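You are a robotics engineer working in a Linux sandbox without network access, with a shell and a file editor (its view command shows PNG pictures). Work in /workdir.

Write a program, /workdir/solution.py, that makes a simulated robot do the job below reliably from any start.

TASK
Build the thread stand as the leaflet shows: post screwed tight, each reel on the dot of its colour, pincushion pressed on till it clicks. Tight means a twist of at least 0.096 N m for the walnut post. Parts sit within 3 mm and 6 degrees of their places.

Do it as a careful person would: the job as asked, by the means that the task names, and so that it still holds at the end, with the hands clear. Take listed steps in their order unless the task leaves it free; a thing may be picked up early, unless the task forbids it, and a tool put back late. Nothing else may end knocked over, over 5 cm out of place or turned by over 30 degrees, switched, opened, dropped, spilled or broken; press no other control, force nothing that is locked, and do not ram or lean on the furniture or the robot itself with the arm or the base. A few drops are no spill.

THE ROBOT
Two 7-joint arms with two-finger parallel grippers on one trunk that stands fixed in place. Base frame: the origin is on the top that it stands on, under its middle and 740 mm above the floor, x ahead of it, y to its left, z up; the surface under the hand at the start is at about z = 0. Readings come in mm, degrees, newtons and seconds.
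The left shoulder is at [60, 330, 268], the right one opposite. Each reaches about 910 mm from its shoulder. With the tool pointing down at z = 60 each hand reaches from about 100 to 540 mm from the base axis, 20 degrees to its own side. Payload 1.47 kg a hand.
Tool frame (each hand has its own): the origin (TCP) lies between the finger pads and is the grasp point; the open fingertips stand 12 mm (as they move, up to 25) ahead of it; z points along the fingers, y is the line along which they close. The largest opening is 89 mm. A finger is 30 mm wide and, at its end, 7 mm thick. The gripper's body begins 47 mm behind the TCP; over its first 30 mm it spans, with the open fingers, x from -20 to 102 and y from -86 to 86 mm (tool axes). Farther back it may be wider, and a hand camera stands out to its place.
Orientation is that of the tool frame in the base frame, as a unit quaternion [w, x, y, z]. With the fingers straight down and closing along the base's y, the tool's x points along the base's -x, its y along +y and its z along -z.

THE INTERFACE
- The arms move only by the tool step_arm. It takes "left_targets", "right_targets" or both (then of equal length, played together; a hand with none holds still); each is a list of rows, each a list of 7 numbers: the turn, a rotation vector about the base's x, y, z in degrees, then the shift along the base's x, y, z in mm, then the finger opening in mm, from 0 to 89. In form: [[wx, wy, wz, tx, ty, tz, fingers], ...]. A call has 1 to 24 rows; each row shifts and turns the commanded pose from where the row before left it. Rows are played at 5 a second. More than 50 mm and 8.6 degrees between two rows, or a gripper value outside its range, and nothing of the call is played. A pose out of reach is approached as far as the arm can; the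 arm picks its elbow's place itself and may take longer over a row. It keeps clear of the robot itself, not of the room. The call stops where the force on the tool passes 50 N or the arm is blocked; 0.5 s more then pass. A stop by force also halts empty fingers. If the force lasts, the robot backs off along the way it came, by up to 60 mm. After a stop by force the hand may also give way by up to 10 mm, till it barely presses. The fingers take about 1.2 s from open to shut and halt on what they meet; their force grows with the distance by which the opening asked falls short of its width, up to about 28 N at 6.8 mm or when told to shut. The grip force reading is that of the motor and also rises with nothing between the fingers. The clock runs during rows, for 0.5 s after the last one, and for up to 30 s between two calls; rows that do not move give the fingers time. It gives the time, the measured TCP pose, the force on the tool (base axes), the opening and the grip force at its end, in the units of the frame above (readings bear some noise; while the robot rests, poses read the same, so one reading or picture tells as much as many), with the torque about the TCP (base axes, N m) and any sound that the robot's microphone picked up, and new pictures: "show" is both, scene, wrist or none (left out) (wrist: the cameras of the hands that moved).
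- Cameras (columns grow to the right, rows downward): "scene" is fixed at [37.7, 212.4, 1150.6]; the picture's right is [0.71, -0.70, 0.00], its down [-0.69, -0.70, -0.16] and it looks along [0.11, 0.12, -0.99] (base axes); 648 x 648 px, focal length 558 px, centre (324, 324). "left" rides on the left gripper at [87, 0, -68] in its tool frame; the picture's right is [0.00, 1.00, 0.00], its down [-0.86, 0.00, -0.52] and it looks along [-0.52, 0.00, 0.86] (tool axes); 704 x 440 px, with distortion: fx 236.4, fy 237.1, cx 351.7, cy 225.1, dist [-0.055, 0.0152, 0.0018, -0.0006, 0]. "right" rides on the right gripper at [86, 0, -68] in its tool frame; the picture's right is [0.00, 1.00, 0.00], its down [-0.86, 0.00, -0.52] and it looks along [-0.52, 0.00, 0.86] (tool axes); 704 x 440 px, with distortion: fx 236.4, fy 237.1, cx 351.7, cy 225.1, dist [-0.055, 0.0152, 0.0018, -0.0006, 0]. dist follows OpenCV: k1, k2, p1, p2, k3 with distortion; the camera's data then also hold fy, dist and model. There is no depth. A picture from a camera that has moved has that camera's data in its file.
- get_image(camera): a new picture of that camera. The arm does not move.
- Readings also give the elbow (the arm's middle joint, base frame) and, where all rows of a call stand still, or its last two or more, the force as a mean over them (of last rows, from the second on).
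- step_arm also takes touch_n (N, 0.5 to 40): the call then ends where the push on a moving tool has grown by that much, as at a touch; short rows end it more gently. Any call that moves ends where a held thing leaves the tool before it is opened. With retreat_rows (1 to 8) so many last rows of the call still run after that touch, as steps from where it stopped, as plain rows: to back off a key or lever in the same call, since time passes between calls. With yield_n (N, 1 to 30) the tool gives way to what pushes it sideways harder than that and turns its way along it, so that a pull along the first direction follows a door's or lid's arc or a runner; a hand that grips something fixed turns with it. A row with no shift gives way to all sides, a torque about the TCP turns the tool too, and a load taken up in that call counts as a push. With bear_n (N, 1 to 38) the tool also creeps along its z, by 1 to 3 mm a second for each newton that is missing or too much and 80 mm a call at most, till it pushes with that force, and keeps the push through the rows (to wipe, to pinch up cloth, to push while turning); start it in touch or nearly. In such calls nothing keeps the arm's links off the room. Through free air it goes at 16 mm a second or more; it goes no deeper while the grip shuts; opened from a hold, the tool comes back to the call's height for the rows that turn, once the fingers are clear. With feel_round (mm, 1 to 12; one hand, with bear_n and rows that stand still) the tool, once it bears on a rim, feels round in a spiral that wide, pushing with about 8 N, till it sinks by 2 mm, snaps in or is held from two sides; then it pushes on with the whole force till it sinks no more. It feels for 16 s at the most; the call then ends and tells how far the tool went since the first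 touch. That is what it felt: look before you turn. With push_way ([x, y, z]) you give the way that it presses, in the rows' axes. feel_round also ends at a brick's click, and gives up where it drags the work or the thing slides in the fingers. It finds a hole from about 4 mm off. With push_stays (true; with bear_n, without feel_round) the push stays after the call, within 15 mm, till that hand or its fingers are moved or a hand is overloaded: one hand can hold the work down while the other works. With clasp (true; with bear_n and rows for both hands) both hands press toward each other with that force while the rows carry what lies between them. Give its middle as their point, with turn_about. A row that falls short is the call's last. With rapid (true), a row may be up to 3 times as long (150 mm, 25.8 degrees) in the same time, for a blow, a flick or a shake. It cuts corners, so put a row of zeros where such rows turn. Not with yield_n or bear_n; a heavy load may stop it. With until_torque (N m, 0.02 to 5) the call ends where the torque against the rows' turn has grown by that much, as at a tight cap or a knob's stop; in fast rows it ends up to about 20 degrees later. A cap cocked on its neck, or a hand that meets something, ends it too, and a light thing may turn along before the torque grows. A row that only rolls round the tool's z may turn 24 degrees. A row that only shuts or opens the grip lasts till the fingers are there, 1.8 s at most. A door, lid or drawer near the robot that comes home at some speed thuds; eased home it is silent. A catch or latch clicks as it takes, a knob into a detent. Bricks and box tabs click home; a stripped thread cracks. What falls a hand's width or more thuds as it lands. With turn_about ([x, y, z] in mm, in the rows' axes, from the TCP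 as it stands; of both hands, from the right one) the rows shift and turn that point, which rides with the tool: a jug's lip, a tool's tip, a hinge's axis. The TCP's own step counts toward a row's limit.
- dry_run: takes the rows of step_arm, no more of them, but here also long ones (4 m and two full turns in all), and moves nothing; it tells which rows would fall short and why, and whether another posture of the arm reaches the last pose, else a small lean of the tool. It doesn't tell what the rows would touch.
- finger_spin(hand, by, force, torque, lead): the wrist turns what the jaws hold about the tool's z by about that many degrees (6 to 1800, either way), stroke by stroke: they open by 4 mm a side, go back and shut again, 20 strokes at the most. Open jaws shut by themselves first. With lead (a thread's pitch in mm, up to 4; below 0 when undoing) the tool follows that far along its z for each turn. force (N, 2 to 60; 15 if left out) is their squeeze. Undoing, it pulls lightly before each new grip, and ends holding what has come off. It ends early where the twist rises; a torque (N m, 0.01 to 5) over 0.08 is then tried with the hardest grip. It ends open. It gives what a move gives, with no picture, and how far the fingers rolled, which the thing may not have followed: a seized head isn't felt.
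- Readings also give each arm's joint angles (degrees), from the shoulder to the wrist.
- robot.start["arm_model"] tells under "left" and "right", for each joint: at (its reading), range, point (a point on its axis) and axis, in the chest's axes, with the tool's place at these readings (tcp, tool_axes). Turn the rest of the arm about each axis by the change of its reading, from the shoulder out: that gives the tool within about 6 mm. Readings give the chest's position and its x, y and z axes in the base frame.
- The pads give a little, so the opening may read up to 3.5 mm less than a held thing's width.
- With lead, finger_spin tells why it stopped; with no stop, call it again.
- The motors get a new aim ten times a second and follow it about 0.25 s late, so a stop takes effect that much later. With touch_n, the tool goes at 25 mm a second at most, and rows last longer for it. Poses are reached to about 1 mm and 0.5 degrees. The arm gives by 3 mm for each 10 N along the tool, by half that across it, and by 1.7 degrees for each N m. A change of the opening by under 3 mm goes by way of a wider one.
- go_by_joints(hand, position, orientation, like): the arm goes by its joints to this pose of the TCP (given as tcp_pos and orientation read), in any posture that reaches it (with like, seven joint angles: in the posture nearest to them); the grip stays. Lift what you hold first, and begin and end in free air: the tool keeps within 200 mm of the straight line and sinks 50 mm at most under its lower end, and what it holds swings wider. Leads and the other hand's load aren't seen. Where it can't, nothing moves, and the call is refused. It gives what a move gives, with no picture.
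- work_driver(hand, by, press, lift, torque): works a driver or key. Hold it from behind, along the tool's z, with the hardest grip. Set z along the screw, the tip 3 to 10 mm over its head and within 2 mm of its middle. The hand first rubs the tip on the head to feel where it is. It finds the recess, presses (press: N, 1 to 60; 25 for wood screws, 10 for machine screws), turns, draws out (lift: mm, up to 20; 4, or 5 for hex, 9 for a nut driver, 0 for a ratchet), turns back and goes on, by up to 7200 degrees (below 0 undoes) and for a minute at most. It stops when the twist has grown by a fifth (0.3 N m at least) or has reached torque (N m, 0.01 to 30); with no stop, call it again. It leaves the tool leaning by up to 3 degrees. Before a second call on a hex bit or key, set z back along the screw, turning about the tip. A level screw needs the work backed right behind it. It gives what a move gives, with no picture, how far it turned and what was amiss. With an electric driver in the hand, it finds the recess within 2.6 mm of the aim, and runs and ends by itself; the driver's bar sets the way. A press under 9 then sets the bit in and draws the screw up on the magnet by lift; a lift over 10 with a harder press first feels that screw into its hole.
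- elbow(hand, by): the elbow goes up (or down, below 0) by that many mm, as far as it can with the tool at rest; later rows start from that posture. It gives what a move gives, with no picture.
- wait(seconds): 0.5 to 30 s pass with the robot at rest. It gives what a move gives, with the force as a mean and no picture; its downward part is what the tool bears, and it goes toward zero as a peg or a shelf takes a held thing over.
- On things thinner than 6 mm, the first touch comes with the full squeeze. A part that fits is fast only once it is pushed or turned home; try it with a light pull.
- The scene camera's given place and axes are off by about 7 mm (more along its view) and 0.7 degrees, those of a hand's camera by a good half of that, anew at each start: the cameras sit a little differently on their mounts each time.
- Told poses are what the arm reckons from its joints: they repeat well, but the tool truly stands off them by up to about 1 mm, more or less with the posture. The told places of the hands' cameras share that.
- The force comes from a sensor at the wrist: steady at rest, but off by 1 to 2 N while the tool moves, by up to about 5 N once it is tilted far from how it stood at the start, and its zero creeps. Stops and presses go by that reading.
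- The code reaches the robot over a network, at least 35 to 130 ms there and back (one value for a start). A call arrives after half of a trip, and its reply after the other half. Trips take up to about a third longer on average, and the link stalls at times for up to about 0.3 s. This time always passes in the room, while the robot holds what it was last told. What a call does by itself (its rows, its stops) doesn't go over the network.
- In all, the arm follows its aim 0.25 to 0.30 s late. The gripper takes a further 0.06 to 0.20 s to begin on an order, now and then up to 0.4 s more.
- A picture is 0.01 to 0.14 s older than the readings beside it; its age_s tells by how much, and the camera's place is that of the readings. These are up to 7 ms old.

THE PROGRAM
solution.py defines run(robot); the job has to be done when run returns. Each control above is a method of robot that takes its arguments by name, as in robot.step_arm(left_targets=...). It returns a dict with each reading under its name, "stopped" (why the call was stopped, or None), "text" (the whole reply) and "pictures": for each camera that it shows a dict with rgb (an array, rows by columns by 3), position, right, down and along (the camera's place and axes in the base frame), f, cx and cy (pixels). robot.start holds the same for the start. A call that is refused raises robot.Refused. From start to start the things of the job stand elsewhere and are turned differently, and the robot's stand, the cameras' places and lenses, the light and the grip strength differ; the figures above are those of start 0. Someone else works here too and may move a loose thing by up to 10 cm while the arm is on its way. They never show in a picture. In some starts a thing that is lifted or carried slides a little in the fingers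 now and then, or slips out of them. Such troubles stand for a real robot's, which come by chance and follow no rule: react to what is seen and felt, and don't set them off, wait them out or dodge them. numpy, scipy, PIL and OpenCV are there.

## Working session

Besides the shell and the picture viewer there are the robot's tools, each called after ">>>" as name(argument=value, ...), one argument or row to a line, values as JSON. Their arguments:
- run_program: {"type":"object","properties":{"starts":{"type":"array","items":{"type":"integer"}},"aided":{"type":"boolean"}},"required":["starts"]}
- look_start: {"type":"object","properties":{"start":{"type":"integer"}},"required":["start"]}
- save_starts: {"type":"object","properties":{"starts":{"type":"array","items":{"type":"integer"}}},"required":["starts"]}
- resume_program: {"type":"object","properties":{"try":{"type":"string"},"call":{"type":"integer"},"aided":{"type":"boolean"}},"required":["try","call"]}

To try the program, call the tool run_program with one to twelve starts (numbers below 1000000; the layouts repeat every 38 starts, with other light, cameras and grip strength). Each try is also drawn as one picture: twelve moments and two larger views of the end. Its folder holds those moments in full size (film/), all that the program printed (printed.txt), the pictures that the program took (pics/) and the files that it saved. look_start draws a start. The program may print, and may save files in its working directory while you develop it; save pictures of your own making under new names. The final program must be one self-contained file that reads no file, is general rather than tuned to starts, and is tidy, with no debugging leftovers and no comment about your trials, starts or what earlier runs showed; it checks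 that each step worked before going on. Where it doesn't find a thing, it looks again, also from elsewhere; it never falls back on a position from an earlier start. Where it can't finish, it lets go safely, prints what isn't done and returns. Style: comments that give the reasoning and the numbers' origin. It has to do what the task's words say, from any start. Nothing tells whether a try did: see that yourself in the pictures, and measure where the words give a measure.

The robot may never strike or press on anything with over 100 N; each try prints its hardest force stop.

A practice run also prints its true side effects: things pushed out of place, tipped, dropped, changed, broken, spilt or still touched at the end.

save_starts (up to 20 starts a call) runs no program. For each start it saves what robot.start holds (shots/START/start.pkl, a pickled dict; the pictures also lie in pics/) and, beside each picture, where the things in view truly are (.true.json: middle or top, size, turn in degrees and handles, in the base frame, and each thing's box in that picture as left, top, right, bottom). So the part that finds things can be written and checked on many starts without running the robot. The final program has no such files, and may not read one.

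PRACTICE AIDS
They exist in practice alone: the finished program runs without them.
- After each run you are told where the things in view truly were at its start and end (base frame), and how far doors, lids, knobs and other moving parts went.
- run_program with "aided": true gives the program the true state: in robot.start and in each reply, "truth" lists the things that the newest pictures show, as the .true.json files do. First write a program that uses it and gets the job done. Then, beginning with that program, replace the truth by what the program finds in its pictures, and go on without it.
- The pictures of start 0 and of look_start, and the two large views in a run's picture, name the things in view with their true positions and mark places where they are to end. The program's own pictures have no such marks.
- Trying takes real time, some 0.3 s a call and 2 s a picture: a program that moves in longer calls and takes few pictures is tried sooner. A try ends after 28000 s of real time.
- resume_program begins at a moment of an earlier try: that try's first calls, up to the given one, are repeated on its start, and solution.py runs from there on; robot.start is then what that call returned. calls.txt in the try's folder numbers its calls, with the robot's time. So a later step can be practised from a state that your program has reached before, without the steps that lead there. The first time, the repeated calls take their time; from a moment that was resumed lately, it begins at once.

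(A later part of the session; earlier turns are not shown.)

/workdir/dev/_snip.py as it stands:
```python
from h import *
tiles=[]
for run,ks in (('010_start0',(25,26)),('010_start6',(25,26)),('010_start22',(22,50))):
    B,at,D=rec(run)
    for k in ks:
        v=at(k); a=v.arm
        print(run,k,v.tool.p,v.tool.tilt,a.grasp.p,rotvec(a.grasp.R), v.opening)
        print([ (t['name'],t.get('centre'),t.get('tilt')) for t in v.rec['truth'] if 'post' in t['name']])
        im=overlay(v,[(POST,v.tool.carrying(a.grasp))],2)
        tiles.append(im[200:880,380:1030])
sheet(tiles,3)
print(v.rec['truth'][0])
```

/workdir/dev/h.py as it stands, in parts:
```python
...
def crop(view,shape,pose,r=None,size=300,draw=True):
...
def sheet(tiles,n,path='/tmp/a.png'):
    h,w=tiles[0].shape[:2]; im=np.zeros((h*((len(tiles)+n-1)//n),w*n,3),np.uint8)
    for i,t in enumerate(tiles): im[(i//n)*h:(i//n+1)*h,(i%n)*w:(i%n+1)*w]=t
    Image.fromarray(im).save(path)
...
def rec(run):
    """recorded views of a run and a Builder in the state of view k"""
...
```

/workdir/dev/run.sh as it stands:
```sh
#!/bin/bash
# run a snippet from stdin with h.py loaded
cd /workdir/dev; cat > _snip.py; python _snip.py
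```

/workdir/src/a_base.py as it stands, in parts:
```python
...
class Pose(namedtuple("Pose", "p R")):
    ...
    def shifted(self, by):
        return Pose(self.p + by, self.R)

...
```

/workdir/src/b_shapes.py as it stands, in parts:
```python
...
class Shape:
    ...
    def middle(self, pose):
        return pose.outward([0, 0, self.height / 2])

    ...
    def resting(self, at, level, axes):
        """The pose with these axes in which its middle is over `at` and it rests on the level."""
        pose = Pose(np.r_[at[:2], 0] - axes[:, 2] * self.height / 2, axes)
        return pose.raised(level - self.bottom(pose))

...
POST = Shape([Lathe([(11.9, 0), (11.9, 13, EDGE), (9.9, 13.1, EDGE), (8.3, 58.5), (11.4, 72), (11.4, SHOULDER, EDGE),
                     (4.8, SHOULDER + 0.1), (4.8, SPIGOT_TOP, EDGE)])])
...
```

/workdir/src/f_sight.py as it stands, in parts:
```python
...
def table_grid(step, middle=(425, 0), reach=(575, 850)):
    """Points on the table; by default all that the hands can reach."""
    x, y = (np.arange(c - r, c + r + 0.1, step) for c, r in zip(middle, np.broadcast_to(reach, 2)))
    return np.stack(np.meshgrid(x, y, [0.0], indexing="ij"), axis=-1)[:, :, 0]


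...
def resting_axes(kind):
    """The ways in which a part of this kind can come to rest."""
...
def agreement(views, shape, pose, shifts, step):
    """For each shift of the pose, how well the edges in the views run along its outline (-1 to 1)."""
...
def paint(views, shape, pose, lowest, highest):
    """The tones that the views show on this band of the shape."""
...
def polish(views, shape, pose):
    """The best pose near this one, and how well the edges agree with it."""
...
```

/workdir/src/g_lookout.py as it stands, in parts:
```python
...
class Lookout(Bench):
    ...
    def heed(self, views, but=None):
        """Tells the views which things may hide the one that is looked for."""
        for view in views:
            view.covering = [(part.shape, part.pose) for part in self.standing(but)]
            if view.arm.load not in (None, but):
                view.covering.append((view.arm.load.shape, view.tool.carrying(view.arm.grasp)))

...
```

```bash
cd /workdir; grep -v -E ' (reach|dry|neighbour|found|colours|grasps) ' runs/010_start14/log.txt | cut -c1-250
```

```text
44s #44 v7 swings 125 90 [251.5 -200.6 -0.0]
94s #85 v16 cal right 4 0.88 [254.4 -197.5 0.0] [-3.7 -1.0 -1.8] [0.3 0.1 -0.3]
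131s #104 v19 cal left 3 0.86 [254.6 -197.5 0.0] [3.7 -3.6 4.9] [-0.2 -0.0 -0.0]
176s #112 v19 plan post right True 0.33 r283 th-60 roll60 t-0
180s #115 v20 examine post 0.78 [200.8 -574.8 64.1] 0.00
182s #117 v21 examine post 0.81 [200.4 -574.6 63.6] 0.00
187s #119 v21 grip post 22.80 [-0.2 0.0 -0.4] [0.7 -0.4 0.6]
188s #121 v21 mount post r236 th34 roll-34 t0
192s #124 v22 grasp post 2 0.70 [0.3 -0.4 0.2] [0.0 -0.0 -0.0]
192s #124 v22 stand foot 0.85 [-0.4 0.3 -0.2] [-0.1 0.1 0.2]
194s #126 v23 grasp post 2 0.67 [0.0 0.0 -0.2] [-0.0 -0.0 0.0]
194s #126 v23 stand foot 0.86 [-0.4 -0.3 -0.0] [-0.1 0.0 -0.0]
196s #127 v23 aim [0.0 0.4 9.6] [-0.1 0.2 0.3]
198s #128 v23 slide post [0.0 0.1 -0.3] [-0.1 -0.5 0.1] stopped in row 8 (right hand): the force 
201s #131 v24 stand foot 0.87 [0.1 -0.0 -0.2] [-0.1 0.2 0.1]
201s #131 v24 sits post 0.65 [0.1 0.2 -0.1] [-0.0 0.0 89.1]
211s #140 v25 stand foot 0.87 [0.0 -0.2 0.1] [-0.1 -0.0 0.1]
267s #143 v25 spin [0.9 -0.2 -2.7]  fingers rolled: 900.0 | strokes: 6
313s #144 v25 spin [0.9 0.2 -4.5] the twist at the wrist rose to the torque asked for fingers rolled: 510.0 | strokes: 5 | stopped: the twist at the wrist rose to the torque asked for
329s #153 v25 plan green reel right True 0.59 r533 th73 roll-73 t-8
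333s #156 v26 examine green reel 0.90 [214.7 178.5 29.2] 0.00
335s #158 v27 examine green reel 0.87 [215.0 178.5 29.5] 0.00
339s #160 v27 grip green reel 32.00 [-0.3 -0.4 0.1] [0.5 0.0 0.1]
341s #162 v27 mount green reel r249 th23 roll-83 t-10
346s #165 v28 grasp green reel 2 0.79 [-0.2 -0.1 0.2] [0.0 0.0 0.0]
346s #165 v28 stand foot 0.88 [-0.2 0.4 -0.5] [-0.1 -0.0 -0.1]
348s #167 v29 grasp green reel 2 0.80 [-0.2 -0.1 -0.2] [0.0 0.0 0.0]
348s #167 v29 stand foot 0.89 [0.2 -0.0 -0.3] [-0.1 -0.0 0.1]
350s #168 v29 aim [-0.1 0.5 51.7] [-0.0 0.2 0.0]
357s #170 v29 slide green reel [0.3 -0.1 0.7] [-0.4 0.1 0.6] stopped in row 5 (right hand): the force 
360s #173 v30 stand foot 0.90 [-0.3 -0.3 -0.7] [-0.2 -0.1 -0.1]
360s #173 v30 sits green reel 0.86 [0.4 -0.4 0.1] [0.0 0.0 25.8]
360s #175 v30 plan blue reel right True 0.59 r594 th61 roll-61 t-10
370s #178 v31 examine blue reel 0.85 [346.9 188.2 21.0] 0.00
372s #180 v32 examine blue reel 0.83 [347.2 188.1 21.9] 0.00
376s #182 v32 grip blue reel 31.60 [-0.5 0.0 0.8] [-0.1 0.2 0.4]
377s #184 v32 mount blue reel r285 th36 roll-26 t-10
381s #187 v33 grasp blue reel 2 0.69 [0.4 -0.6 -0.3] [0.0 -0.0 -0.0]
381s #187 v33 stand foot 0.85 [0.2 -0.7 -0.4] [-0.1 -0.0 0.0]
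383s #189 v34 grasp blue reel 2 0.71 [-0.4 -0.1 0.5] [-0.0 0.0 -0.0]
383s #189 v34 stand foot 0.85 [0.0 -0.1 0.0] [-0.1 -0.2 0.1]
384s #190 v34 aim [0.2 0.5 53.0] [-0.1 -0.1 -0.1]
391s #192 v34 slide blue reel [-0.1 -0.1 1.0] [-0.4 0.0 0.6] stopped in row 5 (right hand): the force 
394s #195 v35 stand foot 0.88 [0.1 -0.1 0.1] [0.0 -0.1 -0.1]
394s #195 v35 sits blue reel 0.82 [-0.4 0.2 0.7] [-0.0 0.0 96.8]
394s #197 v35 plan red reel right True 0.59 r387 th43 roll-43 t-10
401s #200 v36 examine red reel 0.80 [337.9 -63.9 20.9] 0.00
403s #202 v37 examine red reel 0.78 [338.4 -63.9 22.0] 0.00
407s #204 v37 grip red reel 31.60 [-0.5 -0.2 0.4] [-0.6 -0.0 0.1]
408s #206 v37 mount red reel r232 th47 roll53 t-10
413s #209 v38 grasp red reel 2 0.69 [-0.5 -0.4 0.0] [-0.0 0.0 -0.0]
413s #209 v38 stand foot 0.85 [0.8 -0.4 -0.5] [-0.0 0.0 0.0]
415s #211 v39 grasp red reel 2 0.72 [-0.0 -0.4 -0.1] [0.0 0.0 -0.1]
415s #211 v39 stand foot 0.82 [0.0 0.0 0.1] [0.1 -0.0 0.0]
416s #212 v39 aim [-0.4 -0.1 51.3] [0.0 -0.1 -0.2]
423s #214 v39 slide red reel [0.3 0.3 0.9] [-0.7 0.0 0.2] stopped in row 5 (right hand): the force 
426s #217 v40 stand foot 0.83 [-0.1 -0.2 -0.3] [0.1 0.1 -0.0]
426s #217 v40 sits red reel 0.82 [0.3 0.6 0.6] [-0.0 -0.0 -170.4]
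456s #229 v40 plan yellow reel left True 2.07 None
465s #236 v40 plan yellow reel left False 2.01 r146 th-93 roll33 t-28
468s #239 v41 examine yellow reel 0.79 [48.9 190.1 20.6] 0.00
470s #241 v42 examine yellow reel 0.74 [49.4 189.0 21.7] 0.00
474s #243 v42 grip yellow reel 32.00 [0.4 0.2 0.9] [-0.5 -0.1 -0.4]
476s #245 v42 set down yellow reel r309 th-27 roll27 t-28 [335.7 190.0 42.7]
479s #248 v43 grasp yellow reel 2 0.58 [0.2 -0.7 -0.2] [0.0 -0.0 -0.0]
483s #250 v43 set [0.2 0.4 0.7] [0.5 0.0 1.1] stopped in row 10 (left hand): the force on the tool changed by as much as was asked; the commanded pose now lies on the row's line, as far along as the tool got
486s #257 v43 plan yellow reel left True 0.59 r306 th-27 roll27 t-10
492s #260 v44 examine yellow reel 0.72 [330.5 191.0 20.9] 0.00
494s #262 v45 examine yellow reel 0.71 [330.9 190.7 21.7] 0.00
498s #264 v45 grip yellow reel 32.00 [0.2 -0.0 0.6] [0.0 0.1 -0.3]
500s #267 v45 mount yellow reel r586 th-74 roll-16 t-10
504s #270 v46 grasp yellow reel 2 0.73 [1.7 0.5 -0.7] [0.0 -0.0 0.0]
504s #270 v46 stand foot 0.83 [0.2 1.5 -0.7] [0.1 -0.1 -0.2]
506s #272 v47 grasp yellow reel 2 0.69 [-0.6 -0.4 1.2] [0.0 0.0 -0.1]
506s #272 v47 stand foot 0.80 [0.1 -0.4 0.3] [-0.0 -0.0 0.0]
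508s #273 v47 aim [0.5 -0.0 51.2] [0.0 -0.2 0.1]
515s #275 v47 slide yellow reel [-0.0 0.2 1.0] [0.2 -0.1 1.3] stopped in row 5 (left hand): the force  
518s #278 v48 stand foot 0.79 [0.0 0.3 -0.3] [0.0 0.0 0.0]
518s #278 v48 sits yellow reel 0.73 [-0.1 -0.6 1.3] [0.0 -0.0 58.3]
518s #303 v48 plan tier left True 0.73 r717 th-76 roll-59 t28
526s #306 v49 examine tier 0.99 [229.4 -370.0 22.0] 0.00
528s #308 v50 examine tier 0.95 [229.7 -369.5 21.9] 0.00
532s #310 v50 grip tier 23.10 [0.2 -0.2 0.5] [-0.1 -0.5 0.7]
533s #312 v50 mount tier r559 th-69 roll-67 t28
536s #315 v51 grasp tier 2 0.73 [0.2 1.3 0.1] [0.0 -0.0 -0.4]
536s #315 v51 stand foot 0.00 [0.0 0.0 0.0] [0.0 -0.0 -0.0]
536s #315 v51 SETBACK the foot is not where it was
538s #317 v51 set down tier r751 th-64 roll-36 t28 [392.6 -343.0 39.4]
541s #320 v52 grasp tier 2 0.83 [0.1 -0.7 0.2] [-0.0 -0.0 0.1]
546s #322 v52 set [0.5 -0.7 1.2] [0.3 0.1 1.1] stopped in row 11 (left hand): the force on the tool changed by as much as was asked; the commanded pose now lies on the row's line, as far along as the tool got
573s #336 v52 plan tier right True 0.31 r332 th-4 roll49 t0
576s #339 v53 examine tier 0.92 [391.5 -350.4 12.4] 0.00
578s #341 v54 examine tier 0.89 [391.6 -350.5 13.0] 0.00
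582s #343 v54 grip tier 23.60 [-0.1 0.1 0.3] [-0.3 0.1 -0.3]
584s #345 v54 mount tier r236 th34 roll-25 t0
586s #348 v55 grasp tier 2 0.75 [0.2 -0.4 0.2] [0.0 -0.0 -0.0]
586s #348 v55 stand foot 0.84 [-0.7 -0.6 0.0] [-0.1 0.2 0.4]
588s #350 v56 grasp tier 2 0.73 [0.6 0.3 -0.7] [0.0 0.0 0.0]
588s #350 v56 stand foot 0.90 [-0.5 -0.2 -0.1] [-0.1 0.1 -0.1]
589s #351 v56 aim [0.4 0.0 39.9] [-0.0 -0.0 -0.0]
595s #352 v56 slide tier [0.0 0.5 -0.4] [-0.6 -0.5 0.7] stopped in row 23 (right hand): the forc 
598s #355 v57 stand foot 0.78 [0.0 -0.2 -0.3] [-0.0 0.0 -0.0]
598s #355 v57 sits tier 0.75 [0.5 0.8 -0.4] [0.0 0.0 179.8]
607s #362 v57 plan thimble right True 1.00 r523 th79 roll-109 t-0
612s #365 v58 examine thimble 0.71 [157.9 184.1 11.1] 0.00
614s #367 v59 examine thimble 0.72 [158.3 184.0 12.3] 0.00
618s #369 v59 grip thimble 18.40 [-0.1 0.1 0.3] [-0.2 -0.6 0.3]
619s #371 v59 mount thimble r261 th42 roll28 t0
623s #374 v60 grasp thimble 2 0.79 [-0.2 -0.7 -0.3] [0.0 -0.0 -0.0]
623s #374 v60 stand tier 0.73 [0.1 0.3 0.0] [-0.1 0.1 0.1]
625s #376 v61 grasp thimble 2 0.81 [-0.1 -0.2 -0.2] [0.0 -0.0 -0.0]
625s #376 v61 stand tier 0.72 [0.2 0.1 0.0] [-0.0 -0.0 0.0]
626s #377 v61 aim [0.3 -0.1 17.6] [-0.4 0.1 0.0]
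629s #378 v61 slide thimble [0.1 0.9 0.2] [-0.1 0.0 0.6] stopped in row 12 (right hand): the forc 
632s #381 v62 stand tier 0.72 [-0.1 -0.2 -0.1] [-0.0 0.0 -0.5]
632s #381 v62 sits thimble 0.57 [-0.3 0.9 0.2] [-0.0 0.0 11.3]
632s #383 v62 plan thimble right True 1.65 r518 th85 roll-115 t-10
639s #386 v63 examine thimble 0.77 [106.3 186.8 11.0] 0.00
641s #388 v64 examine thimble 0.73 [106.6 187.0 11.7] 0.00
644s #390 v64 grip thimble 18.90 [-0.2 0.0 0.3] [0.1 -0.3 -0.4]
646s #392 v64 mount thimble r214 th24 roll-94 t-10
651s #395 v65 grasp thimble 2 0.83 [0.4 0.0 -0.6] [0.0 -0.0 -0.0]
651s #395 v65 stand tier 0.75 [0.4 0.6 -0.5] [-0.1 0.0 0.0]
652s #397 v66 grasp thimble 2 0.79 [0.0 0.3 0.0] [0.0 -0.0 0.0]
652s #397 v66 stand tier 0.76 [-0.2 0.1 -0.4] [-0.0 -0.0 0.1]
654s #398 v66 aim [-0.5 -0.2 17.9] [-0.0 -0.3 0.1]
657s #399 v66 slide thimble [0.7 -0.3 -0.6] [-0.3 0.3 0.6] stopped in row 12 (right hand): the forc 
660s #402 v67 stand tier 0.75 [-0.3 0.0 -0.8] [-0.1 0.0 0.0]
660s #402 v67 sits thimble 0.61 [0.9 -0.6 0.2] [-0.0 0.0 -128.8]
672s #409 v67 plan pincushion right True 0.29 r307 th-85 roll85 t0
676s #412 v68 examine pincushion 0.94 [88.3 -636.4 21.4] 0.00
678s #414 v69 examine pincushion 0.93 [89.4 -636.0 23.3] 4.37
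682s #416 v69 grip pincushion 45.20 [-0.2 0.3 0.3] [-0.2 -0.1 0.3]
684s #418 v69 mount pincushion r236 th34 roll-34 t-0
688s #421 v70 grasp pincushion 2 0.82 [-0.1 -0.5 0.1] [0.0 0.0 0.0]
688s #421 v70 stand tier 0.67 [-0.1 -0.2 -0.2] [-0.1 0.1 0.0]
690s #423 v71 grasp pincushion 2 0.83 [0.1 -0.1 -0.2] [0.0 0.0 0.0]
690s #423 v71 stand tier 0.67 [0.0 -0.0 -0.2] [-0.1 0.1 -0.0]
691s #424 v71 aim [0.1 -0.5 14.8] [0.0 -0.0 -0.2]
693s #425 v71 slide pincushion [0.6 0.9 14.2] [-0.3 0.1 0.8] stopped in row 4 (right hand): the force 
699s #426 v71 feel [0.6 -0.9 1.3] [-0.4 0.6 5.9] right joints allow a turn about the tool's z of: [100.0, -270.0] | the right tool went since the first touch: [0.0, -1.8, -12.8] | heard: snap | stopped in row 3 (right hand): it sank and bears again, 
700s #427 v71 slide pincushion [0.0 0.2 1.3] [-1.9 0.9 0.8] stopped in row 3 (right hand): the force 
703s #428 v71 press 10 [255.0 -197.9 164.6] [-4.5 -1.5 9.3] right joints allow a turn about the tool's z of: [100.0, -270.0]
705s #429 v71 press 15 [255.0 -197.8 164.6] [-6.0 -2.9 14.1] right joints allow a turn about the tool's z of: [100.0, -270.0]
707s #430 v71 press 20 [255.1 -197.9 164.5] [-7.6 -3.5 18.8] right joints allow a turn about the tool's z of: [100.0, -270.0]
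709s #431 v71 press 25 [255.1 -197.8 164.5] [-9.6 -4.6 24.0] right joints allow a turn about the tool's z of: [100.0, -270.0]
712s #432 v71 press 30 [255.2 -197.7 164.5] [-11.4 -4.6 29.4] right joints allow a turn about the tool's z of: [100.0, -270.0]
714s #433 v71 press 36 [255.3 -197.7 164.4] [-13.7 -5.7 34.9] right joints allow a turn about the tool's z of: [100.0, -270.0]
718s #436 v72 stand tier 0.82 [0.2 -0.1 -0.4] [-0.0 0.1 0.0]
718s #436 v72 sits pincushion 0.83 [-1.0 -0.5 -0.1] [-0.0 -0.0 -87.2]
718s #436 v72 END [] cpu 124.66
```

```bash
cd /workdir; diff runs/009_start6/solution.py runs/010_start6/solution.py | grep -v '^---' | cut -c1-170 | head -230
```

```text
200a201,205
>     def contains(self, points):
>         x, y, bottom, top, radius, slope = self.cones
>         px, py, pz = points.T[..., None]
>         return ((pz > bottom) & (pz < top) & (np.hypot(px - x, py - y) < radius + slope * (pz - bottom))).any(axis=1)
> 
480a486
>         self.outward = np.sign(self.shoulder[1])    # the sense in which it swings to its own side
630,631c636,641
< # and stretched so far that its upper arm does not lean back over the table.
< PARK_ANGLES, PARK_RADIUS = {"left": 125, "right": -90}, 500
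> # and stretched so far that its upper arm does not lean back over the table. Till the clutter is
> # charted, it stays near straight ahead, where the hump keeps behind and between the columns.
> PARK_ANGLES, FIRST_PARK_ANGLE, PARK_RADIUS = {"left": 125, "right": 90}, 15, 500
> # Let go this far above its seat, a reel still has 19 mm of its peg to guide it down, and the hand
> # stays above the post.
> EARLY = 30.0
692c702
<         """Tool poses that have the part, held so, in its seat."""
>         """Tool poses that have the part, held so, in its seat or above it on its pin, each with a cost."""
695,696c705
<             ends = [seat.turned(turn(spin * UP), seat.p) for spin in (0, 180)]
<             return [end.carrying(grasp.inverse()) for end in ends]
>             return [(0, seat.turned(turn(spin * UP), seat.p).carrying(grasp.inverse())) for spin in (0, 180)]
699c708,709
<         return [Pose(seat.p - axes @ grasp.p, axes) for axes in frames]
>         seated = [(0, Pose(seat.p - axes @ grasp.p, axes)) for axes in frames]
>         return seated + [(1.2, tool.raised(EARLY)) for _, tool in seated if self.kind == "reel"]
758a769
>         self.swings = dict.fromkeys(self.arms, FIRST_PARK_ANGLE)    # how far out each arm may swing
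787c798
<         return self.ranked(arm, part, [(0, tool) for tool in part.mountings(grasp)], self.things(part))
>         return self.ranked(arm, part, part.mountings(grasp), self.things(part))
828c839
<             if len(found) > 60 and cost > min(option[0] for option in found) + 1.5:
>             if len(found) > 200 and cost > min(option[0] for option in found) + 2:
833c844
<                 known[key] = puts_for(grasp)[:8]
>                 known[key] = puts_for(grasp)
887a899,906
>     def widen_swings(self):
>         """The hump stands out by 130 mm to an arm's right, and is 50 mm in radius."""
>         for arm in self.arms:
>             for angle in range(FIRST_PARK_ANGLE, PARK_ANGLES[arm.side] + 1, 5):
>                 if cdist([arm.around(130, arm.outward * angle - 90, 240)], self.clutter).min(initial=99) < 65:
>                     break
>                 self.swings[arm] = angle
> 
889c908
<         return np.linalg.norm(arm.pose.p - arm.around(PARK_RADIUS, PARK_ANGLES[arm.side], HIGH)) < 20
>         return np.linalg.norm(arm.pose.p - arm.around(PARK_RADIUS, arm.outward * self.swings[arm], HIGH)) < 20
893c912
<             self.rise(arm, PARK_ANGLES[arm.side], PARK_RADIUS)
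>             self.rise(arm, arm.outward * self.swings[arm], PARK_RADIUS)
902c921
<             self.rise(arm, np.clip(angle, -125, 125))
>             self.rise(arm, arm.outward * np.clip(arm.outward * angle, -110, self.swings[arm]))
998,999c1017,1019
< def chart(views, foot):
<     """Points on the table top where parts may lie, on its bare stretches, on the boards, and in the clutter."""
> def chart(views, anchor):
>     """Points on the table top where parts may lie, on its bare stretches, on the boards, and in the
>     clutter. The anchor is the place of something round that is known to stand on the table."""
1006c1026
<     distance = np.linalg.norm(grid - foot.p, axis=-1)
>     distance = np.linalg.norm(grid - anchor, axis=-1)
1008c1028
<     # The floor is as red as the boards, so the table is outlined first: the wood that joins on to the foot.
>     # The floor is as red as the boards, so the table is outlined first: the wood that joins on to the anchor.
1014c1034,1035
<     blots, _ = ndimage.label(opened(busy & top, 22))
>     # From afar, the robot's own white arms would be taken for clutter.
>     blots, _ = ndimage.label(opened(busy & top & (weight > 0.4), 22))
1146c1167
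<     def survey(self, offset=0):
>     def survey(self, offset, least=-75):
1149,1153c1170,1176
<         for arm, side in zip(self.arms, (1, -1)):
<             angles = side * (np.arange(-75, 106, 30) + offset)
<             self.use(arm, arm.around(400, angles[0], 0))
<             views += self.views_from(arm, [tool_pose(arm.around(radius, angle, HIGH), angle, tilt) for angle, (radius, tilt)
<                                            in zip(angles, itertools.cycle([(380, 0), (480, 40)]))])
>         for arm in self.arms:
>             stops = zip(np.arange(-75, 106, 30) + offset, itertools.cycle([(380, 0), (480, 40)]))
>             poses = [tool_pose(arm.around(radius, arm.outward * angle, HIGH), arm.outward * angle, tilt)
>                      for angle, (radius, tilt) in stops if least <= angle - offset <= self.swings[arm]]
>             if poses:
>                 self.use(arm, poses[0].p)
>                 views += self.views_from(arm, poses)
1160c1183,1188
<         views = self.survey(offset)
>         views, reached = self.survey(offset), min(self.swings.values())
>         foot = find_foot(views)
>         self.top, self.bare, self.boards, self.clutter = chart(views, foot.p if foot else np.zeros(3))
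>         self.widen_swings()
>         note("swings", *self.swings.values(), foot and foot.p)  #DEV
>         views += self.survey(offset, reached + 1)
1164d1191
<         self.top, self.bare, self.boards, self.clutter = chart(views, foot)
1177c1204
<         self.top, self.bare, self.boards, self.clutter = chart(views, foot)
>         self.top, self.bare, self.boards, self.clutter = chart(views, foot.p)
1194,1195c1221,1222
<         core = (pose.outward(shape.skin) + middle) / 2
<         return (cdist(core, np.vstack([part.pose.outward(part.shape.skin) for part in self.standing()])).min() > 5
>         core = 0.6 * pose.outward(shape.skin) + 0.4 * middle
>         return (not any(part.shape.contains(part.pose.inward(core)).any() for part in self.standing())
1242,1243c1269,1272
<         middle, part.pose = part.middle, None
<         score, pose = sight(views, part.kind, middle, self.levels(middle), 18)
>         middle, (score, pose), part.pose = part.middle, polish(views, part.shape, part.pose), None
>         # One view can hardly tell a part on a board from a bigger one beyond it, so the pose
>         # known so far stands unless another is clearly better.
>         score, pose = max((score + 0.07, pose), sight(views, part.kind, middle, self.levels(middle), 18), key=lambda one: one[0])
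1253c1282,1283
<             owner = max((reel for reel in self.parts if reel.colour and not reel.fitted), key=lambda reel: colours[reel.colour])
>             owner = max((reel for reel in self.parts if reel.colour and not reel.fitted), 
>                         key=lambda reel: colours[reel.colour] + 0.05 * (reel is part))
1277,1278c1307,1309
<         fits = []
<         for slide, pitch in [(0, 0), *itertools.product((-6, 0, 6, 12), (-24, -12, 0, 12, 24))]:
>         fits = [settle([view], part.shape, start, [1.5, 0.5, 1, 0.1, 0.05, 5], axes=axes)]
>         guesses = [(0, 0)] if fits[0][1] > 0.55 else itertools.product((-6, 0, 6, 12), (-24, -12, 0, 12, 24))
>         for slide, pitch in guesses:
1281,1283c1312,1315
<             if fits[0][1] > 0.55:
<                 break
<         pose, support = max(fits, key=lambda one: one[1] + 0.08 * (one is fits[0]))
>         # The part stood straight when it was gripped. Seen end on, a swing hardly shows and edges
>         # behind it may feign one, so a swing is only believed if it fits clearly better.
>         pose, support = max(fits, key=lambda one: one[1] + 0.1 * (one is fits[0]))
>         note("grasps", fits[0][1], fits[1][1], rotvec(fits[1][0].R @ start.R.T) @ axes)  #DEV
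1332,1337c1364,1366
<     def first_reached(self, arm, choices):
<         return next((tool for _, tool in choices[:15] if self.reaches(arm, tool)), None)
< 
<     def confirm(self, arm, transfers):
<         """The best pick for which the robot itself finds both the pick and the put within reach."""
<         verdicts = {}
>     def tester(self, arm):
>         """A test for poses that asks the robot itself, but not twice about nearly the same pose."""
>         verdicts = []
1340,1343c1369,1377
<             if id(tool) not in verdicts and len(verdicts) < 40:
<                 verdicts[id(tool)] = self.reaches(arm, tool)
<                 note("reach", verdicts[id(tool)], desc(arm, tool))  #DEV
<             return verdicts.get(id(tool))
>             for other, verdict in verdicts:
>                 if np.abs(other.R - tool.R).max() < (0.02 if verdict else 0.15) and np.abs(other.p - tool.p).max() < 8:
>                     return verdict
>             if len(verdicts) < 50:
>                 verdicts.append((tool, self.reaches(arm, tool)))
>                 note("reach", verdicts[-1][1], desc(arm, tool))  #DEV
>                 return verdicts[-1][1]
>             return False
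>         return reached
1345c1379,1380
<         return next((pick for _, pick, put in transfers if reached(pick) and reached(put)), None)
>     def first_reached(self, arm, choices):
>         return next(filter(self.tester(arm), (tool for _, tool in choices)), None)
1362c1397,1398
<                 pick = self.confirm(arm, options)
>                 reached = self.tester(arm)
>                 pick = next((pick for _, pick, put in options if reached(put) and reached(pick)), None)
1437a1474,1475
>         early = put.carrying(arm.grasp).p[2] - part.seat.p[2]
>         put = put.raised(-early)
1443,1444c1481,1482
<             put = min(part.mountings(arm.grasp), key=lambda tool: np.linalg.norm(tool.R - put.R), default=None)
<             if put is None or self.hindrance(arm, put, part.opening, self.things(part)) == np.inf:
>             _, put = min(part.mountings(arm.grasp), key=lambda one: one[0] + np.abs(one[1].R - put.R).max(), default=(0, None))
>             if put is None or self.hindrance(arm, put.raised(early), part.opening, self.things(part)) == np.inf:
1450c1488
<         self.slide_on(arm, part, put)
>         self.slide_on(arm, part, put, early)
1452c1490
<     def slide_on(self, arm, part, put):
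>     def slide_on(self, arm, part, put, early):
1457c1495
<             arm.play([level] + between(level, put.raised(-3), 2), touch_n=4)
>             arm.play([level] + between(level, put.raised(early if early > 1 else -3), 2), touch_n=4)
1460c1498
<             if short < 2:
>             if short < early + 2:
1464c1502
<                 note("feel", arm.pose.p - put.p, arm.force, arm.reply["text"][:400])  #DEV
>                 note("feel", arm.pose.p - put.p, arm.force, tail(arm))  #DEV
1475c1513
<             note("press", force, arm.pose.p, arm.force, arm.reply["text"][:300])  #DEV
>             note("press", force, arm.pose.p, arm.force, tail(arm))  #DEV
1504c1542
<             note("spin", arm.pose.p - grip.p, arm.stopped, arm.reply["text"][-300:])  #DEV
>             note("spin", arm.pose.p - grip.p, arm.stopped, tail(arm))  #DEV
1527c1565
<         staged = False
>         staged = troubled = False
1530c1568,1570
<                 self.recover()
>                 if troubled:
>                     self.recover()
>                 troubled = False
1543a1584
>                 part.pose = Pose(part.seat.p, part.pose.R)
1552a1594
>                 troubled = True
1584a1627
> def tail(arm): return ' | '.join(l for l in arm.reply['text'].split('\n') if not re.match('left_|right_|chest|t:',l))[:330]
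1594c1637,1638
<             if name == "dry_run" and "short" in r["text"]: note("dry", r["text"][:260])
>             if "left the tool" in (r.get("stopped") or ""): note("LOST", r["stopped"])
>             if name == "dry_run" and "short" in r["text"]: note("dry", re.sub(r"(, \d+)+", "", r["text"])[:170])
```

```bash
cd /workdir; grep -h -E 'grip |grasp |LOST|SOUND' runs/009_start{6,22,0}/log.txt | cut -c1-110 | awk '{printf "%s\n",$0}' | head -70; cat runs/010_start6/printed.txt | head -20
```

```text
196s #128 v25 grip post 22.90 [0.1 -0.1 -0.7] [0.4 0.1 0.1]
201s #133 v26 grasp post 1 0.69 [0.3 0.6 0.6] [-0.6 0.4 0.6]
202s #135 v27 grasp post 1 0.70 [-0.0 -0.1 0.4] [-0.2 -0.3 -0.2]
185s #128 v25 grip post 22.80 [0.4 -0.5 0.6] [0.0 -0.2 0.0]
190s #133 v26 grasp post 1 0.72 [0.0 -0.1 0.5] [0.1 -0.1 0.0]
191s #135 v27 grasp post 1 0.77 [-0.1 0.2 -0.0] [0.1 -0.0 0.0]
198s #131 v25 grip post 22.70 [-0.1 -0.0 0.1] [0.3 0.1 -0.3]
203s #136 v26 grasp post 1 0.67 [1.3 0.1 0.8] [1.0 -0.3 3.2]
205s #138 v27 grasp post 1 0.66 [-0.1 0.3 -0.4] [0.1 0.0 0.2]
the post met something above its pin; trying again
the post is not to be seen; trying again
the post is not to be seen; trying again
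the post is not to be seen; trying again
the post is not to be seen; trying again
the post is not to be seen; trying again
the post is not to be seen; trying again
the post is not to be seen; trying again
```

```bash
cd /workdir/dev; ./run.sh <<'E'
from h import *
tiles=[]
for run,ks in (('010_start0',(27,28,29,30,31,32)),('010_start6',(27,28,29,30,31,32))):
    B,at,D=rec(run)
    for k in ks:
        v=at(k); a=v.arm
        T=[t for t in v.rec['truth'] if 'post' in t['name']]
        print(run,k,v.tool.p,[(t['centre'],t['tilt'],t['yaw']) for t in T])
        if not T: tiles.append(np.zeros((300,300,3),np.uint8)); continue
        c=np.array(T[0]['centre'])
        B.heed([v],B.post)
        gs=[]
        for axes in resting_axes('post'):
            pose=POST.resting(c,0,axes); sh=table_grid(3,(0,0),18).reshape(-1,3); sc=agreement([v],POST,pose,sh,3); gs.append((sc.max(),pose.shifted(sh[sc.argmax()])))
        s,pose=max(gs,key=lambda g:g[0]); s2,p2=polish([v],POST,pose)
        print('   ',round(s,2),round(s2,2),POST.middle(p2),np.median(paint([v],POST,pose,0,70),axis=0),np.median(paint([v],POST,p2,0,70),axis=0))
        tiles.append(crop(v,POST,p2))
sheet(tiles,6)
E
```

```text
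010_start0 27 [391.5 130.7 186.6] [([403.0, 127.0, 56.0], 0, -97.0)]
    0.62 0.71 [401.98 128.84  55.07] [-0.54  0.12 -0.17] [-0.56  0.13 -0.16]
010_start0 28 [391.5 131.  259.6] [([403.0, 127.0, 56.0], 0, -97.0)]
    0.6 0.66 [401.99 128.3   55.39] [-0.59  0.15 -0.26] [-0.61  0.15 -0.26]
010_start0 29 [391.5 130.7 164.6] [([403.0, 127.0, 56.0], 0, -97.0)]
    0.67 0.72 [402.46 128.52  55.3 ] [-0.75  0.18 -0.27] [-0.78  0.19 -0.27]
010_start0 30 [391.6 130.6 260.3] [([403.0, 127.0, 56.0], 0, -97.0)]
    0.35 0.56 [402.18 128.52  55.47] [-0.58  0.13 -0.19] [-0.54  0.13 -0.19]
010_start0 31 [391.2 131.1 164.9] [([403.0, 127.0, 56.0], 0, -97.0)]
    0.44 0.73 [402.11 128.66  55.83] [-0.59  0.16 -0.17] [-0.59  0.14 -0.17]
010_start0 32 [391.8 130.2 260.5] [([403.0, 127.0, 56.0], 0, -97.0)]
    0.59 0.67 [401.84 128.93  55.35] [-0.5   0.14 -0.23] [-0.52  0.14 -0.22]
010_start6 27 [189.3 145.5 260.1] [([-231.0, 747.0, 263.0], 6, 20.0)]
    0.36 0.0 [-240.    762.     11.85] [nan nan nan] [nan nan nan]
010_start6 28 [189.2 146.  165. ] [([-231.0, 747.0, 263.0], 6, 20.0)]
    0.0 0.0 [-249.  729.   56.] [nan nan nan] [nan nan nan]
010_start6 29 [189.7 145.5 260.5] [([-231.0, 747.0, 263.0], 6, 20.0)]
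    0.0 0.0 [-249.  729.   56.] [nan nan nan] [nan nan nan]
010_start6 30 [189.9 145.2 165.3] [([-231.0, 747.0, 263.0], 6, 20.0)]
    0.0 0.0 [-249.  729.   56.] [nan nan nan] [nan nan nan]
010_start6 31 [189.8 145.5 260.6] [([-231.0, 747.0, 263.0], 6, 20.0)]
    0.0 0.0 [-249.  729.   56.] [nan nan nan] [nan nan nan]
010_start6 32 [249.6   0.9 331.1] [([316.0, -7.0, 12.0], 90, 87.0)]
    0.42 0.42 [318.39  -8.8   11.68] [-0.32  0.1  -0.13] [-0.33  0.07 -0.14]
numpy/_core/fromnumeric.py:3860: RuntimeWarning: Mean of empty slice.
  return _methods._mean(a, axis=axis, dtype=dtype,
numpy/_core/_methods.py:136: RuntimeWarning: invalid value encountered in divide
  ret = um.true_divide(
```

View /tmp/a.png

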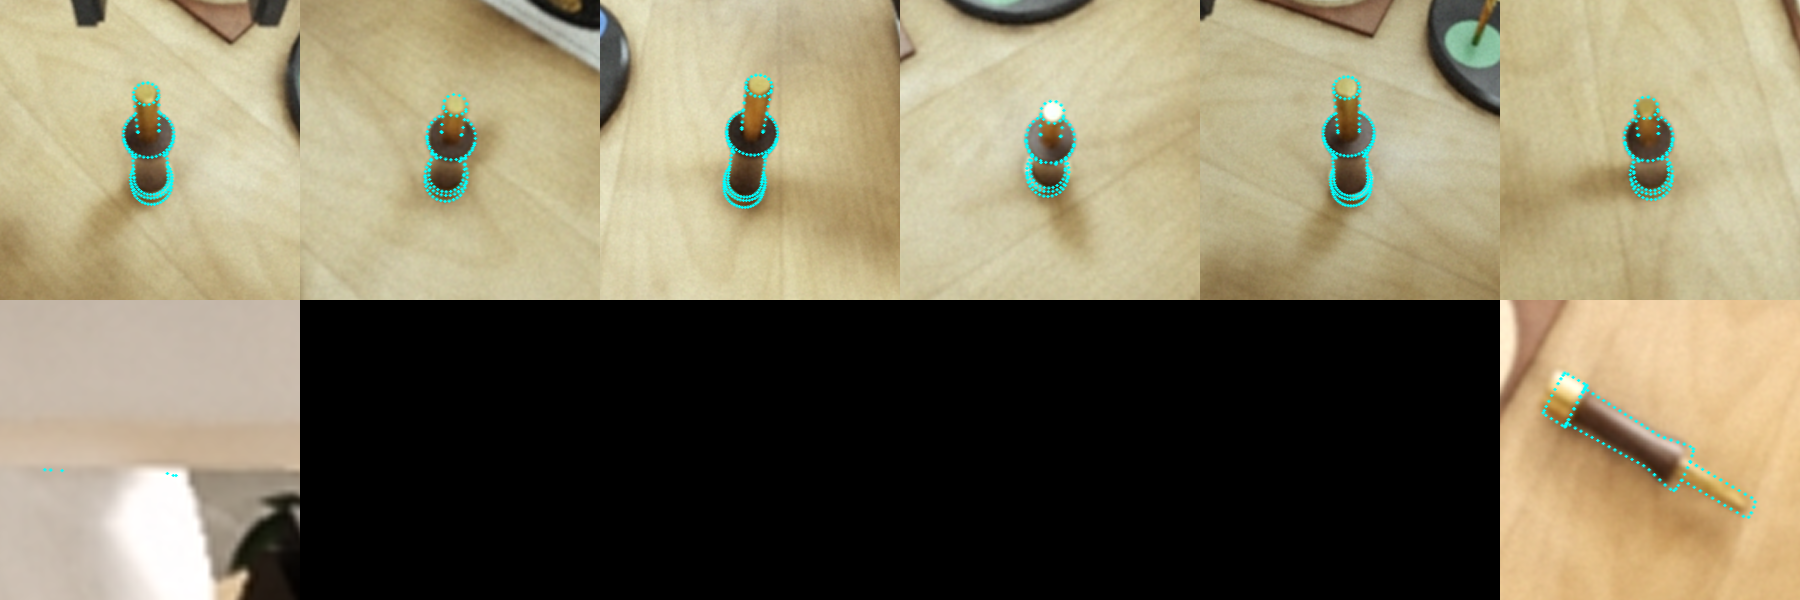

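```bash
cd /workdir; grep -v -E ' (reach|dry|grasps|aim) ' runs/010_start36/log.txt | grep -E 'found|SETB|colours|pincushion|press|feel|neigh|plan' | cut -c1-200 | head -70
```

```text
136s #110 v22 found tier 0.77 [721.5 -120.4 19.9] 0.00
136s #110 v22 found pincushion 0.74 [887.6 -91.2 30.6] 3.69
136s #110 v22 found post 0.54 [920.5 -148.8 54.8] 0.00
136s #110 v22 found green reel 1.03 [148.4 -155.3 29.7] 0.00
136s #110 v22 found blue reel 1.02 [222.3 46.8 21.8] 0.00
136s #110 v22 found red reel 1.01 [562.3 -259.6 22.1] 0.00
136s #110 v22 found yellow reel 0.94 [300.7 -68.6 20.1] 0.00
136s #110 v22 found thimble 0.57 [175.8 -38.3 11.2] 0.00
136s #110 v22 found thimble 0.47 [274.1 -335.1 11.7] 0.00
188s #122 v22 plan post right False 3.99 r870 th12 roll3 t50
218s #145 v25 plan post right True 0.33 r551 th-2 roll2 t0
221s #148 v26 neighbour red reel 0.52
360s #176 v31 plan green reel right True 0.86 r198 th63 roll-3 t-10
367s #179 v32 colours red=-0.20 blue=0.27 green=0.21 yellow=-0.28
367s #179 v32 SETBACK what seemed to be the green reel is the blue reel
370s #182 v32 plan green reel right True 0.59 r411 th66 roll-66 t-10
377s #185 v33 colours red=-0.14 blue=0.40 green=0.17 yellow=-0.40
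377s #185 v33 SETBACK what seemed to be the green reel is the blue reel
389s #197 v33 plan green reel right True 0.83 r199 th63 roll-3 t-10
393s #200 v34 colours red=-0.13 blue=0.16 green=0.14 yellow=-0.17
393s #200 v34 neighbour thimble 0.69
395s #202 v35 colours red=0.08 blue=-0.06 green=-0.08 yellow=0.07
395s #202 v35 SETBACK what seemed to be the green reel is the red reel
398s #205 v35 plan green reel right True 0.59 r509 th8 roll-8 t-10
407s #208 v36 colours red=0.24 blue=-0.37 green=-0.26 yellow=0.38
407s #208 v36 SETBACK what seemed to be the green reel is the yellow reel
410s #211 v36 plan green reel right True 0.59 r357 th47 roll-47 t-10
417s #214 v37 colours red=0.69 blue=-0.38 green=-0.70 yellow=0.43
417s #214 v37 SETBACK what seemed to be the green reel is the red reel
420s #217 v37 plan green reel right True 0.83 r199 th63 roll-3 t-10
426s #220 v38 found green reel 1.09 [197.4 -139.5 29.8] 0.00
426s #220 v38 SETBACK the green reel is not where it was seen
430s #223 v38 plan green reel right True 0.59 r236 th54 roll-54 t-10
438s #226 v39 colours red=-0.21 blue=0.07 green=0.20 yellow=-0.08
438s #226 v39 neighbour blue reel 0.77
438s #226 v39 neighbour red reel 0.78
438s #226 v39 neighbour thimble 0.51
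440s #228 v40 colours red=-0.24 blue=0.05 green=0.23 yellow=-0.07
464s #245 v43 plan blue reel right True 0.59 r412 th66 roll-66 t-10
473s #248 v44 colours red=-0.14 blue=0.41 green=0.17 yellow=-0.40
473s #248 v44 neighbour red reel 0.79
473s #248 v44 neighbour thimble 0.51
475s #250 v45 colours red=-0.19 blue=0.47 green=0.23 yellow=-0.47
499s #267 v48 plan red reel right True 0.88 r358 th47 roll-47 t-10
508s #270 v49 colours red=0.71 blue=-0.40 green=-0.71 yellow=0.45
508s #270 v49 neighbour thimble 0.57
510s #272 v50 colours red=0.82 blue=-0.46 green=-0.82 yellow=0.52
534s #289 v53 plan yellow reel right True 0.59 r510 th8 roll-8 t-10
541s #292 v54 colours red=0.25 blue=-0.38 green=-0.27 yellow=0.39
543s #294 v55 colours red=0.24 blue=-0.41 green=-0.27 yellow=0.41
566s #311 v58 plan tier right True 0.73 r691 th18 roll-18 t10
593s #332 v63 plan thimble right True 0.93 r314 th68 roll-68 t0
622s #353 v68 plan thimble right True 1.58 r217 th-1 roll1 t-10
648s #374 v73 plan pincushion right False 3.69 r853 th16 roll-1 t47
652s #377 v74 examine pincushion 0.87 [886.3 -90.4 31.6] 3.72
655s #379 v75 examine pincushion 0.88 [886.3 -90.8 32.4] 4.33
659s #381 v75 grip pincushion 45.20 [-0.8 -0.9 1.1] [0.2 -0.3 0.1]
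661s #383 v75 set down pincushion r524 th7 roll-7 t50 [580.6 -270.0 37.2]
664s #386 v76 grasp pincushion 2 0.71 [-1.2 0.5 -0.7] [-0.0 -0.0 -1.9]
671s #392 v76 plan pincushion right True 0.29 r535 th6 roll-6 t0
675s #395 v77 examine pincushion 0.92 [592.7 -272.4 22.3] 0.00
677s #397 v78 examine pincushion 0.87 [593.3 -272.4 22.0] 5.20
682s #399 v78 grip pincushion 45.20 [-0.3 -1.2 1.3] [-0.4 0.2 0.5]
684s #401 v78 mount pincushion r548 th28 roll-28 t-10
686s #404 v79 grasp pincushion 2 0.60 [-0.7 0.0 1.0] [0.0 -0.0 0.0]
688s #406 v80 grasp pincushion 2 0.62 [-0.1 1.0 0.2] [0.0 -0.0 0.0]
691s #408 v80 slide pincushion [0.4 0.1 14.2] [-0.7 -1.3 1.5] stopped in row 5 (right hand): the force 
697s #409 v80 feel [0.9 -0.7 1.0] [-1.1 -0.8 6.8] right joints allow a turn about the tool's z of: [180.0, -190.0] | the right tool went since the first touch: [0.5, -0.6, -12.8] | heard: snap | stopp
698s #410 v80 slide pincushion [0.0 0.1 1.0] [-1.2 -2.0 0.3] stopped in row 4 (right hand): the force 
701s #411 v80 press 10 [544.4 -72.8 163.1] [-5.6 -3.4 9.0] right joints allow a turn about the tool's z of: [180.0, -190.0]
```

```bash
cd /workdir; grep -v -E ' (reach|dry|grasps|aim) ' runs/010_start16/log.txt | grep -E 'found|SETB|green|pincushion|press|feel|neigh|plan|set ' | cut -c1-250 | head -70
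```

```text
146s #118 v22 found tier 0.85 [231.3 27.0 19.8] 0.00
146s #118 v22 found pincushion 0.79 [276.5 -116.1 32.6] 0.00
146s #118 v22 found post 0.68 [201.8 -177.3 64.9] 0.00
146s #118 v22 found blue reel 1.09 [323.1 541.1 22.0] 0.00
146s #118 v22 found red reel 1.05 [401.1 692.2 21.3] 0.00
146s #118 v22 found yellow reel 0.99 [96.0 221.3 19.8] 0.00
146s #118 v22 found green reel 0.81 [242.5 685.5 15.4] 91.23
146s #118 v22 found thimble 0.58 [10.5 698.2 9.8] 0.00
146s #118 v22 found thimble 0.44 [145.7 599.9 9.7] 96.59
184s #125 v22 plan post left True 0.44 r527 th-74 roll74 t-0
188s #128 v23 neighbour pincushion 0.81
212s #142 v26 feel [-2.9 0.4 -2.9] [-0.3 0.0 5.8] left joints allow a turn about the tool's z of: [140.0, -290.0] | the left tool went since the first touch: [-3.7, 1.2, -7.7] | stopped in row 3 (left hand): it sank and bears again, or is held from t
337s #164 v28 plan green reel left True 0.97 r386 th62 roll33 t60
342s #167 v29 examine green reel 0.66 [242.2 687.0 16.3] 89.99
342s #167 v29 colours red=-0.50 blue=0.25 green=0.51 yellow=-0.28
342s #167 v29 neighbour red reel 0.77
345s #169 v30 examine green reel 0.66 [242.2 686.8 16.1] 88.43
345s #169 v30 colours red=-0.53 blue=0.22 green=0.53 yellow=-0.26
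348s #171 v30 grip green reel 32.00 [-0.2 0.2 -0.3] [0.7 -0.4 -0.2]
350s #173 v30 mount green reel r284 th-38 roll-2 t-29
356s #176 v31 grasp green reel 2 0.62 [-1.5 0.2 0.6] [0.0 0.0 0.1]
357s #178 v32 grasp green reel 2 0.66 [-0.7 -0.2 0.4] [0.0 0.0 0.0]
364s #180 v32 slide green reel [0.9 -1.2 16.5] [2.7 -2.5 -1.5] stopped in row 22 (left hand): the force 
365s #181 v32 slide green reel [0.7 -1.3 16.7] [3.7 -2.1 -1.3] stopped in row 4 (left hand): the force  
366s #182 v32 slide green reel [0.6 -1.0 16.8] [2.0 -0.9 -1.2] stopped in row 3 (left hand): the force  
369s #183 v32 slide green reel [1.5 -0.7 4.4] [1.4 -2.9 -0.9] stopped in row 10 (left hand): the force 
369s #183 v32 SETBACK the green reel does not go down on its pin
371s #185 v32 set down green reel r391 th-36 roll96 t-28 [374.3 97.5 36.9]
375s #188 v33 grasp green reel 2 0.63 [2.8 0.6 -0.3] [0.0 0.0 -0.0]
379s #190 v33 set [-0.1 -0.1 1.6] [0.0 0.0 0.5] stopped in row 10 (left hand): the force on the tool changed by as much as was asked; the commanded pose now lies on the row's line, as far along as the tool got
382s #194 v33 plan green reel left True 0.59 r393 th-38 roll83 t-10
389s #197 v34 examine green reel 0.87 [368.6 86.8 20.9] 0.00
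389s #197 v34 colours red=-0.26 blue=0.20 green=0.27 yellow=-0.22
391s #199 v35 examine green reel 0.85 [368.8 87.0 21.3] 0.00
391s #199 v35 colours red=-0.33 blue=0.19 green=0.33 yellow=-0.22
395s #201 v35 grip green reel 31.00 [-0.3 0.0 -0.3] [0.6 -0.5 0.8]
396s #203 v35 mount green reel r273 th-38 roll-42 t-10
401s #206 v36 grasp green reel 2 0.72 [-1.5 -0.5 1.5] [0.0 0.0 0.0]
403s #208 v37 grasp green reel 2 0.75 [-0.3 -0.2 -0.3] [-0.0 0.0 -0.0]
412s #211 v37 slide green reel [0.4 0.1 0.6] [-0.3 0.2 -0.3] stopped in row 5 (left hand): the force  
415s #214 v38 sits green reel 0.83 [0.5 -0.9 0.9] [0.0 0.0 -64.3]
425s #221 v38 plan blue reel left True 0.59 r339 th38 roll-38 t-10
428s #224 v39 colours red=-0.22 blue=0.48 green=0.26 yellow=-0.48
428s #224 v39 neighbour red reel 0.71
430s #226 v40 colours red=-0.29 blue=0.59 green=0.34 yellow=-0.59
464s #248 v43 plan red reel left False 1.66 r498 th47 roll-47 t0
467s #251 v44 colours red=0.37 blue=-0.18 green=-0.37 yellow=0.21
469s #253 v45 colours red=0.45 blue=-0.21 green=-0.46 yellow=0.25
474s #257 v45 set down red reel r414 th-32 roll-108 t0 [410.2 110.2 44.4]
486s #263 v46 set [0.3 0.5 0.3] [-0.5 0.2 -0.1] stopped in row 10 (left hand): the force on the tool changed by as much as was asked; the commanded pose now lies on the row's line, as far along as the tool got
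515s #278 v46 plan red reel right True 0.85 r565 th52 roll68 t-10
519s #281 v47 colours red=0.29 blue=-0.08 green=-0.28 yellow=0.10
521s #283 v48 colours red=0.42 blue=-0.20 green=-0.42 yellow=0.23
551s #305 v51 plan yellow reel right True 1.62 r549 th86 roll-146 t-18
557s #308 v52 colours red=0.33 blue=-0.63 green=-0.38 yellow=0.63
559s #310 v53 colours red=0.33 blue=-0.63 green=-0.37 yellow=0.64
592s #342 v56 plan tier right True 0.29 r396 th64 roll-64 t-0
596s #345 v57 neighbour pincushion 0.79
631s #369 v61 plan thimble left True 1.16 r371 th98 roll-98 t-0
668s #395 v66 plan thimble left False 2.76 r281 th76 roll-84 t60
680s #404 v68 set down thimble r284 th80 roll-80 t-28 [109.1 610.0 31.3]
688s #409 v69 set [0.2 0.6 0.3] [0.0 0.2 0.0] stopped in row 10 (left hand): the force on the tool changed by as much as was asked; the commanded pose now lies on the row's line, as far along as the tool got
691s #413 v69 plan thimble left True 0.93 r282 th84 roll-84 t0
715s #434 v74 plan pincushion left True 0.29 r496 th-64 roll64 t-0
722s #437 v75 examine pincushion 0.85 [277.5 -114.5 32.0] 0.00
724s #439 v76 examine pincushion 0.85 [276.8 -114.3 31.1] 0.00
730s #441 v76 grip pincushion 45.70 [-0.2 0.3 -0.1] [-0.7 -0.4 -0.2]
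732s #443 v76 mount pincushion r225 th-36 roll36 t0
735s #446 v77 grasp pincushion 2 0.80 [-1.5 0.6 -0.2] [0.0 4.1 0.9]
736s #448 v78 grasp pincushion 2 0.79 [0.1 0.4 -0.3] [0.0 0.0 0.5]
```

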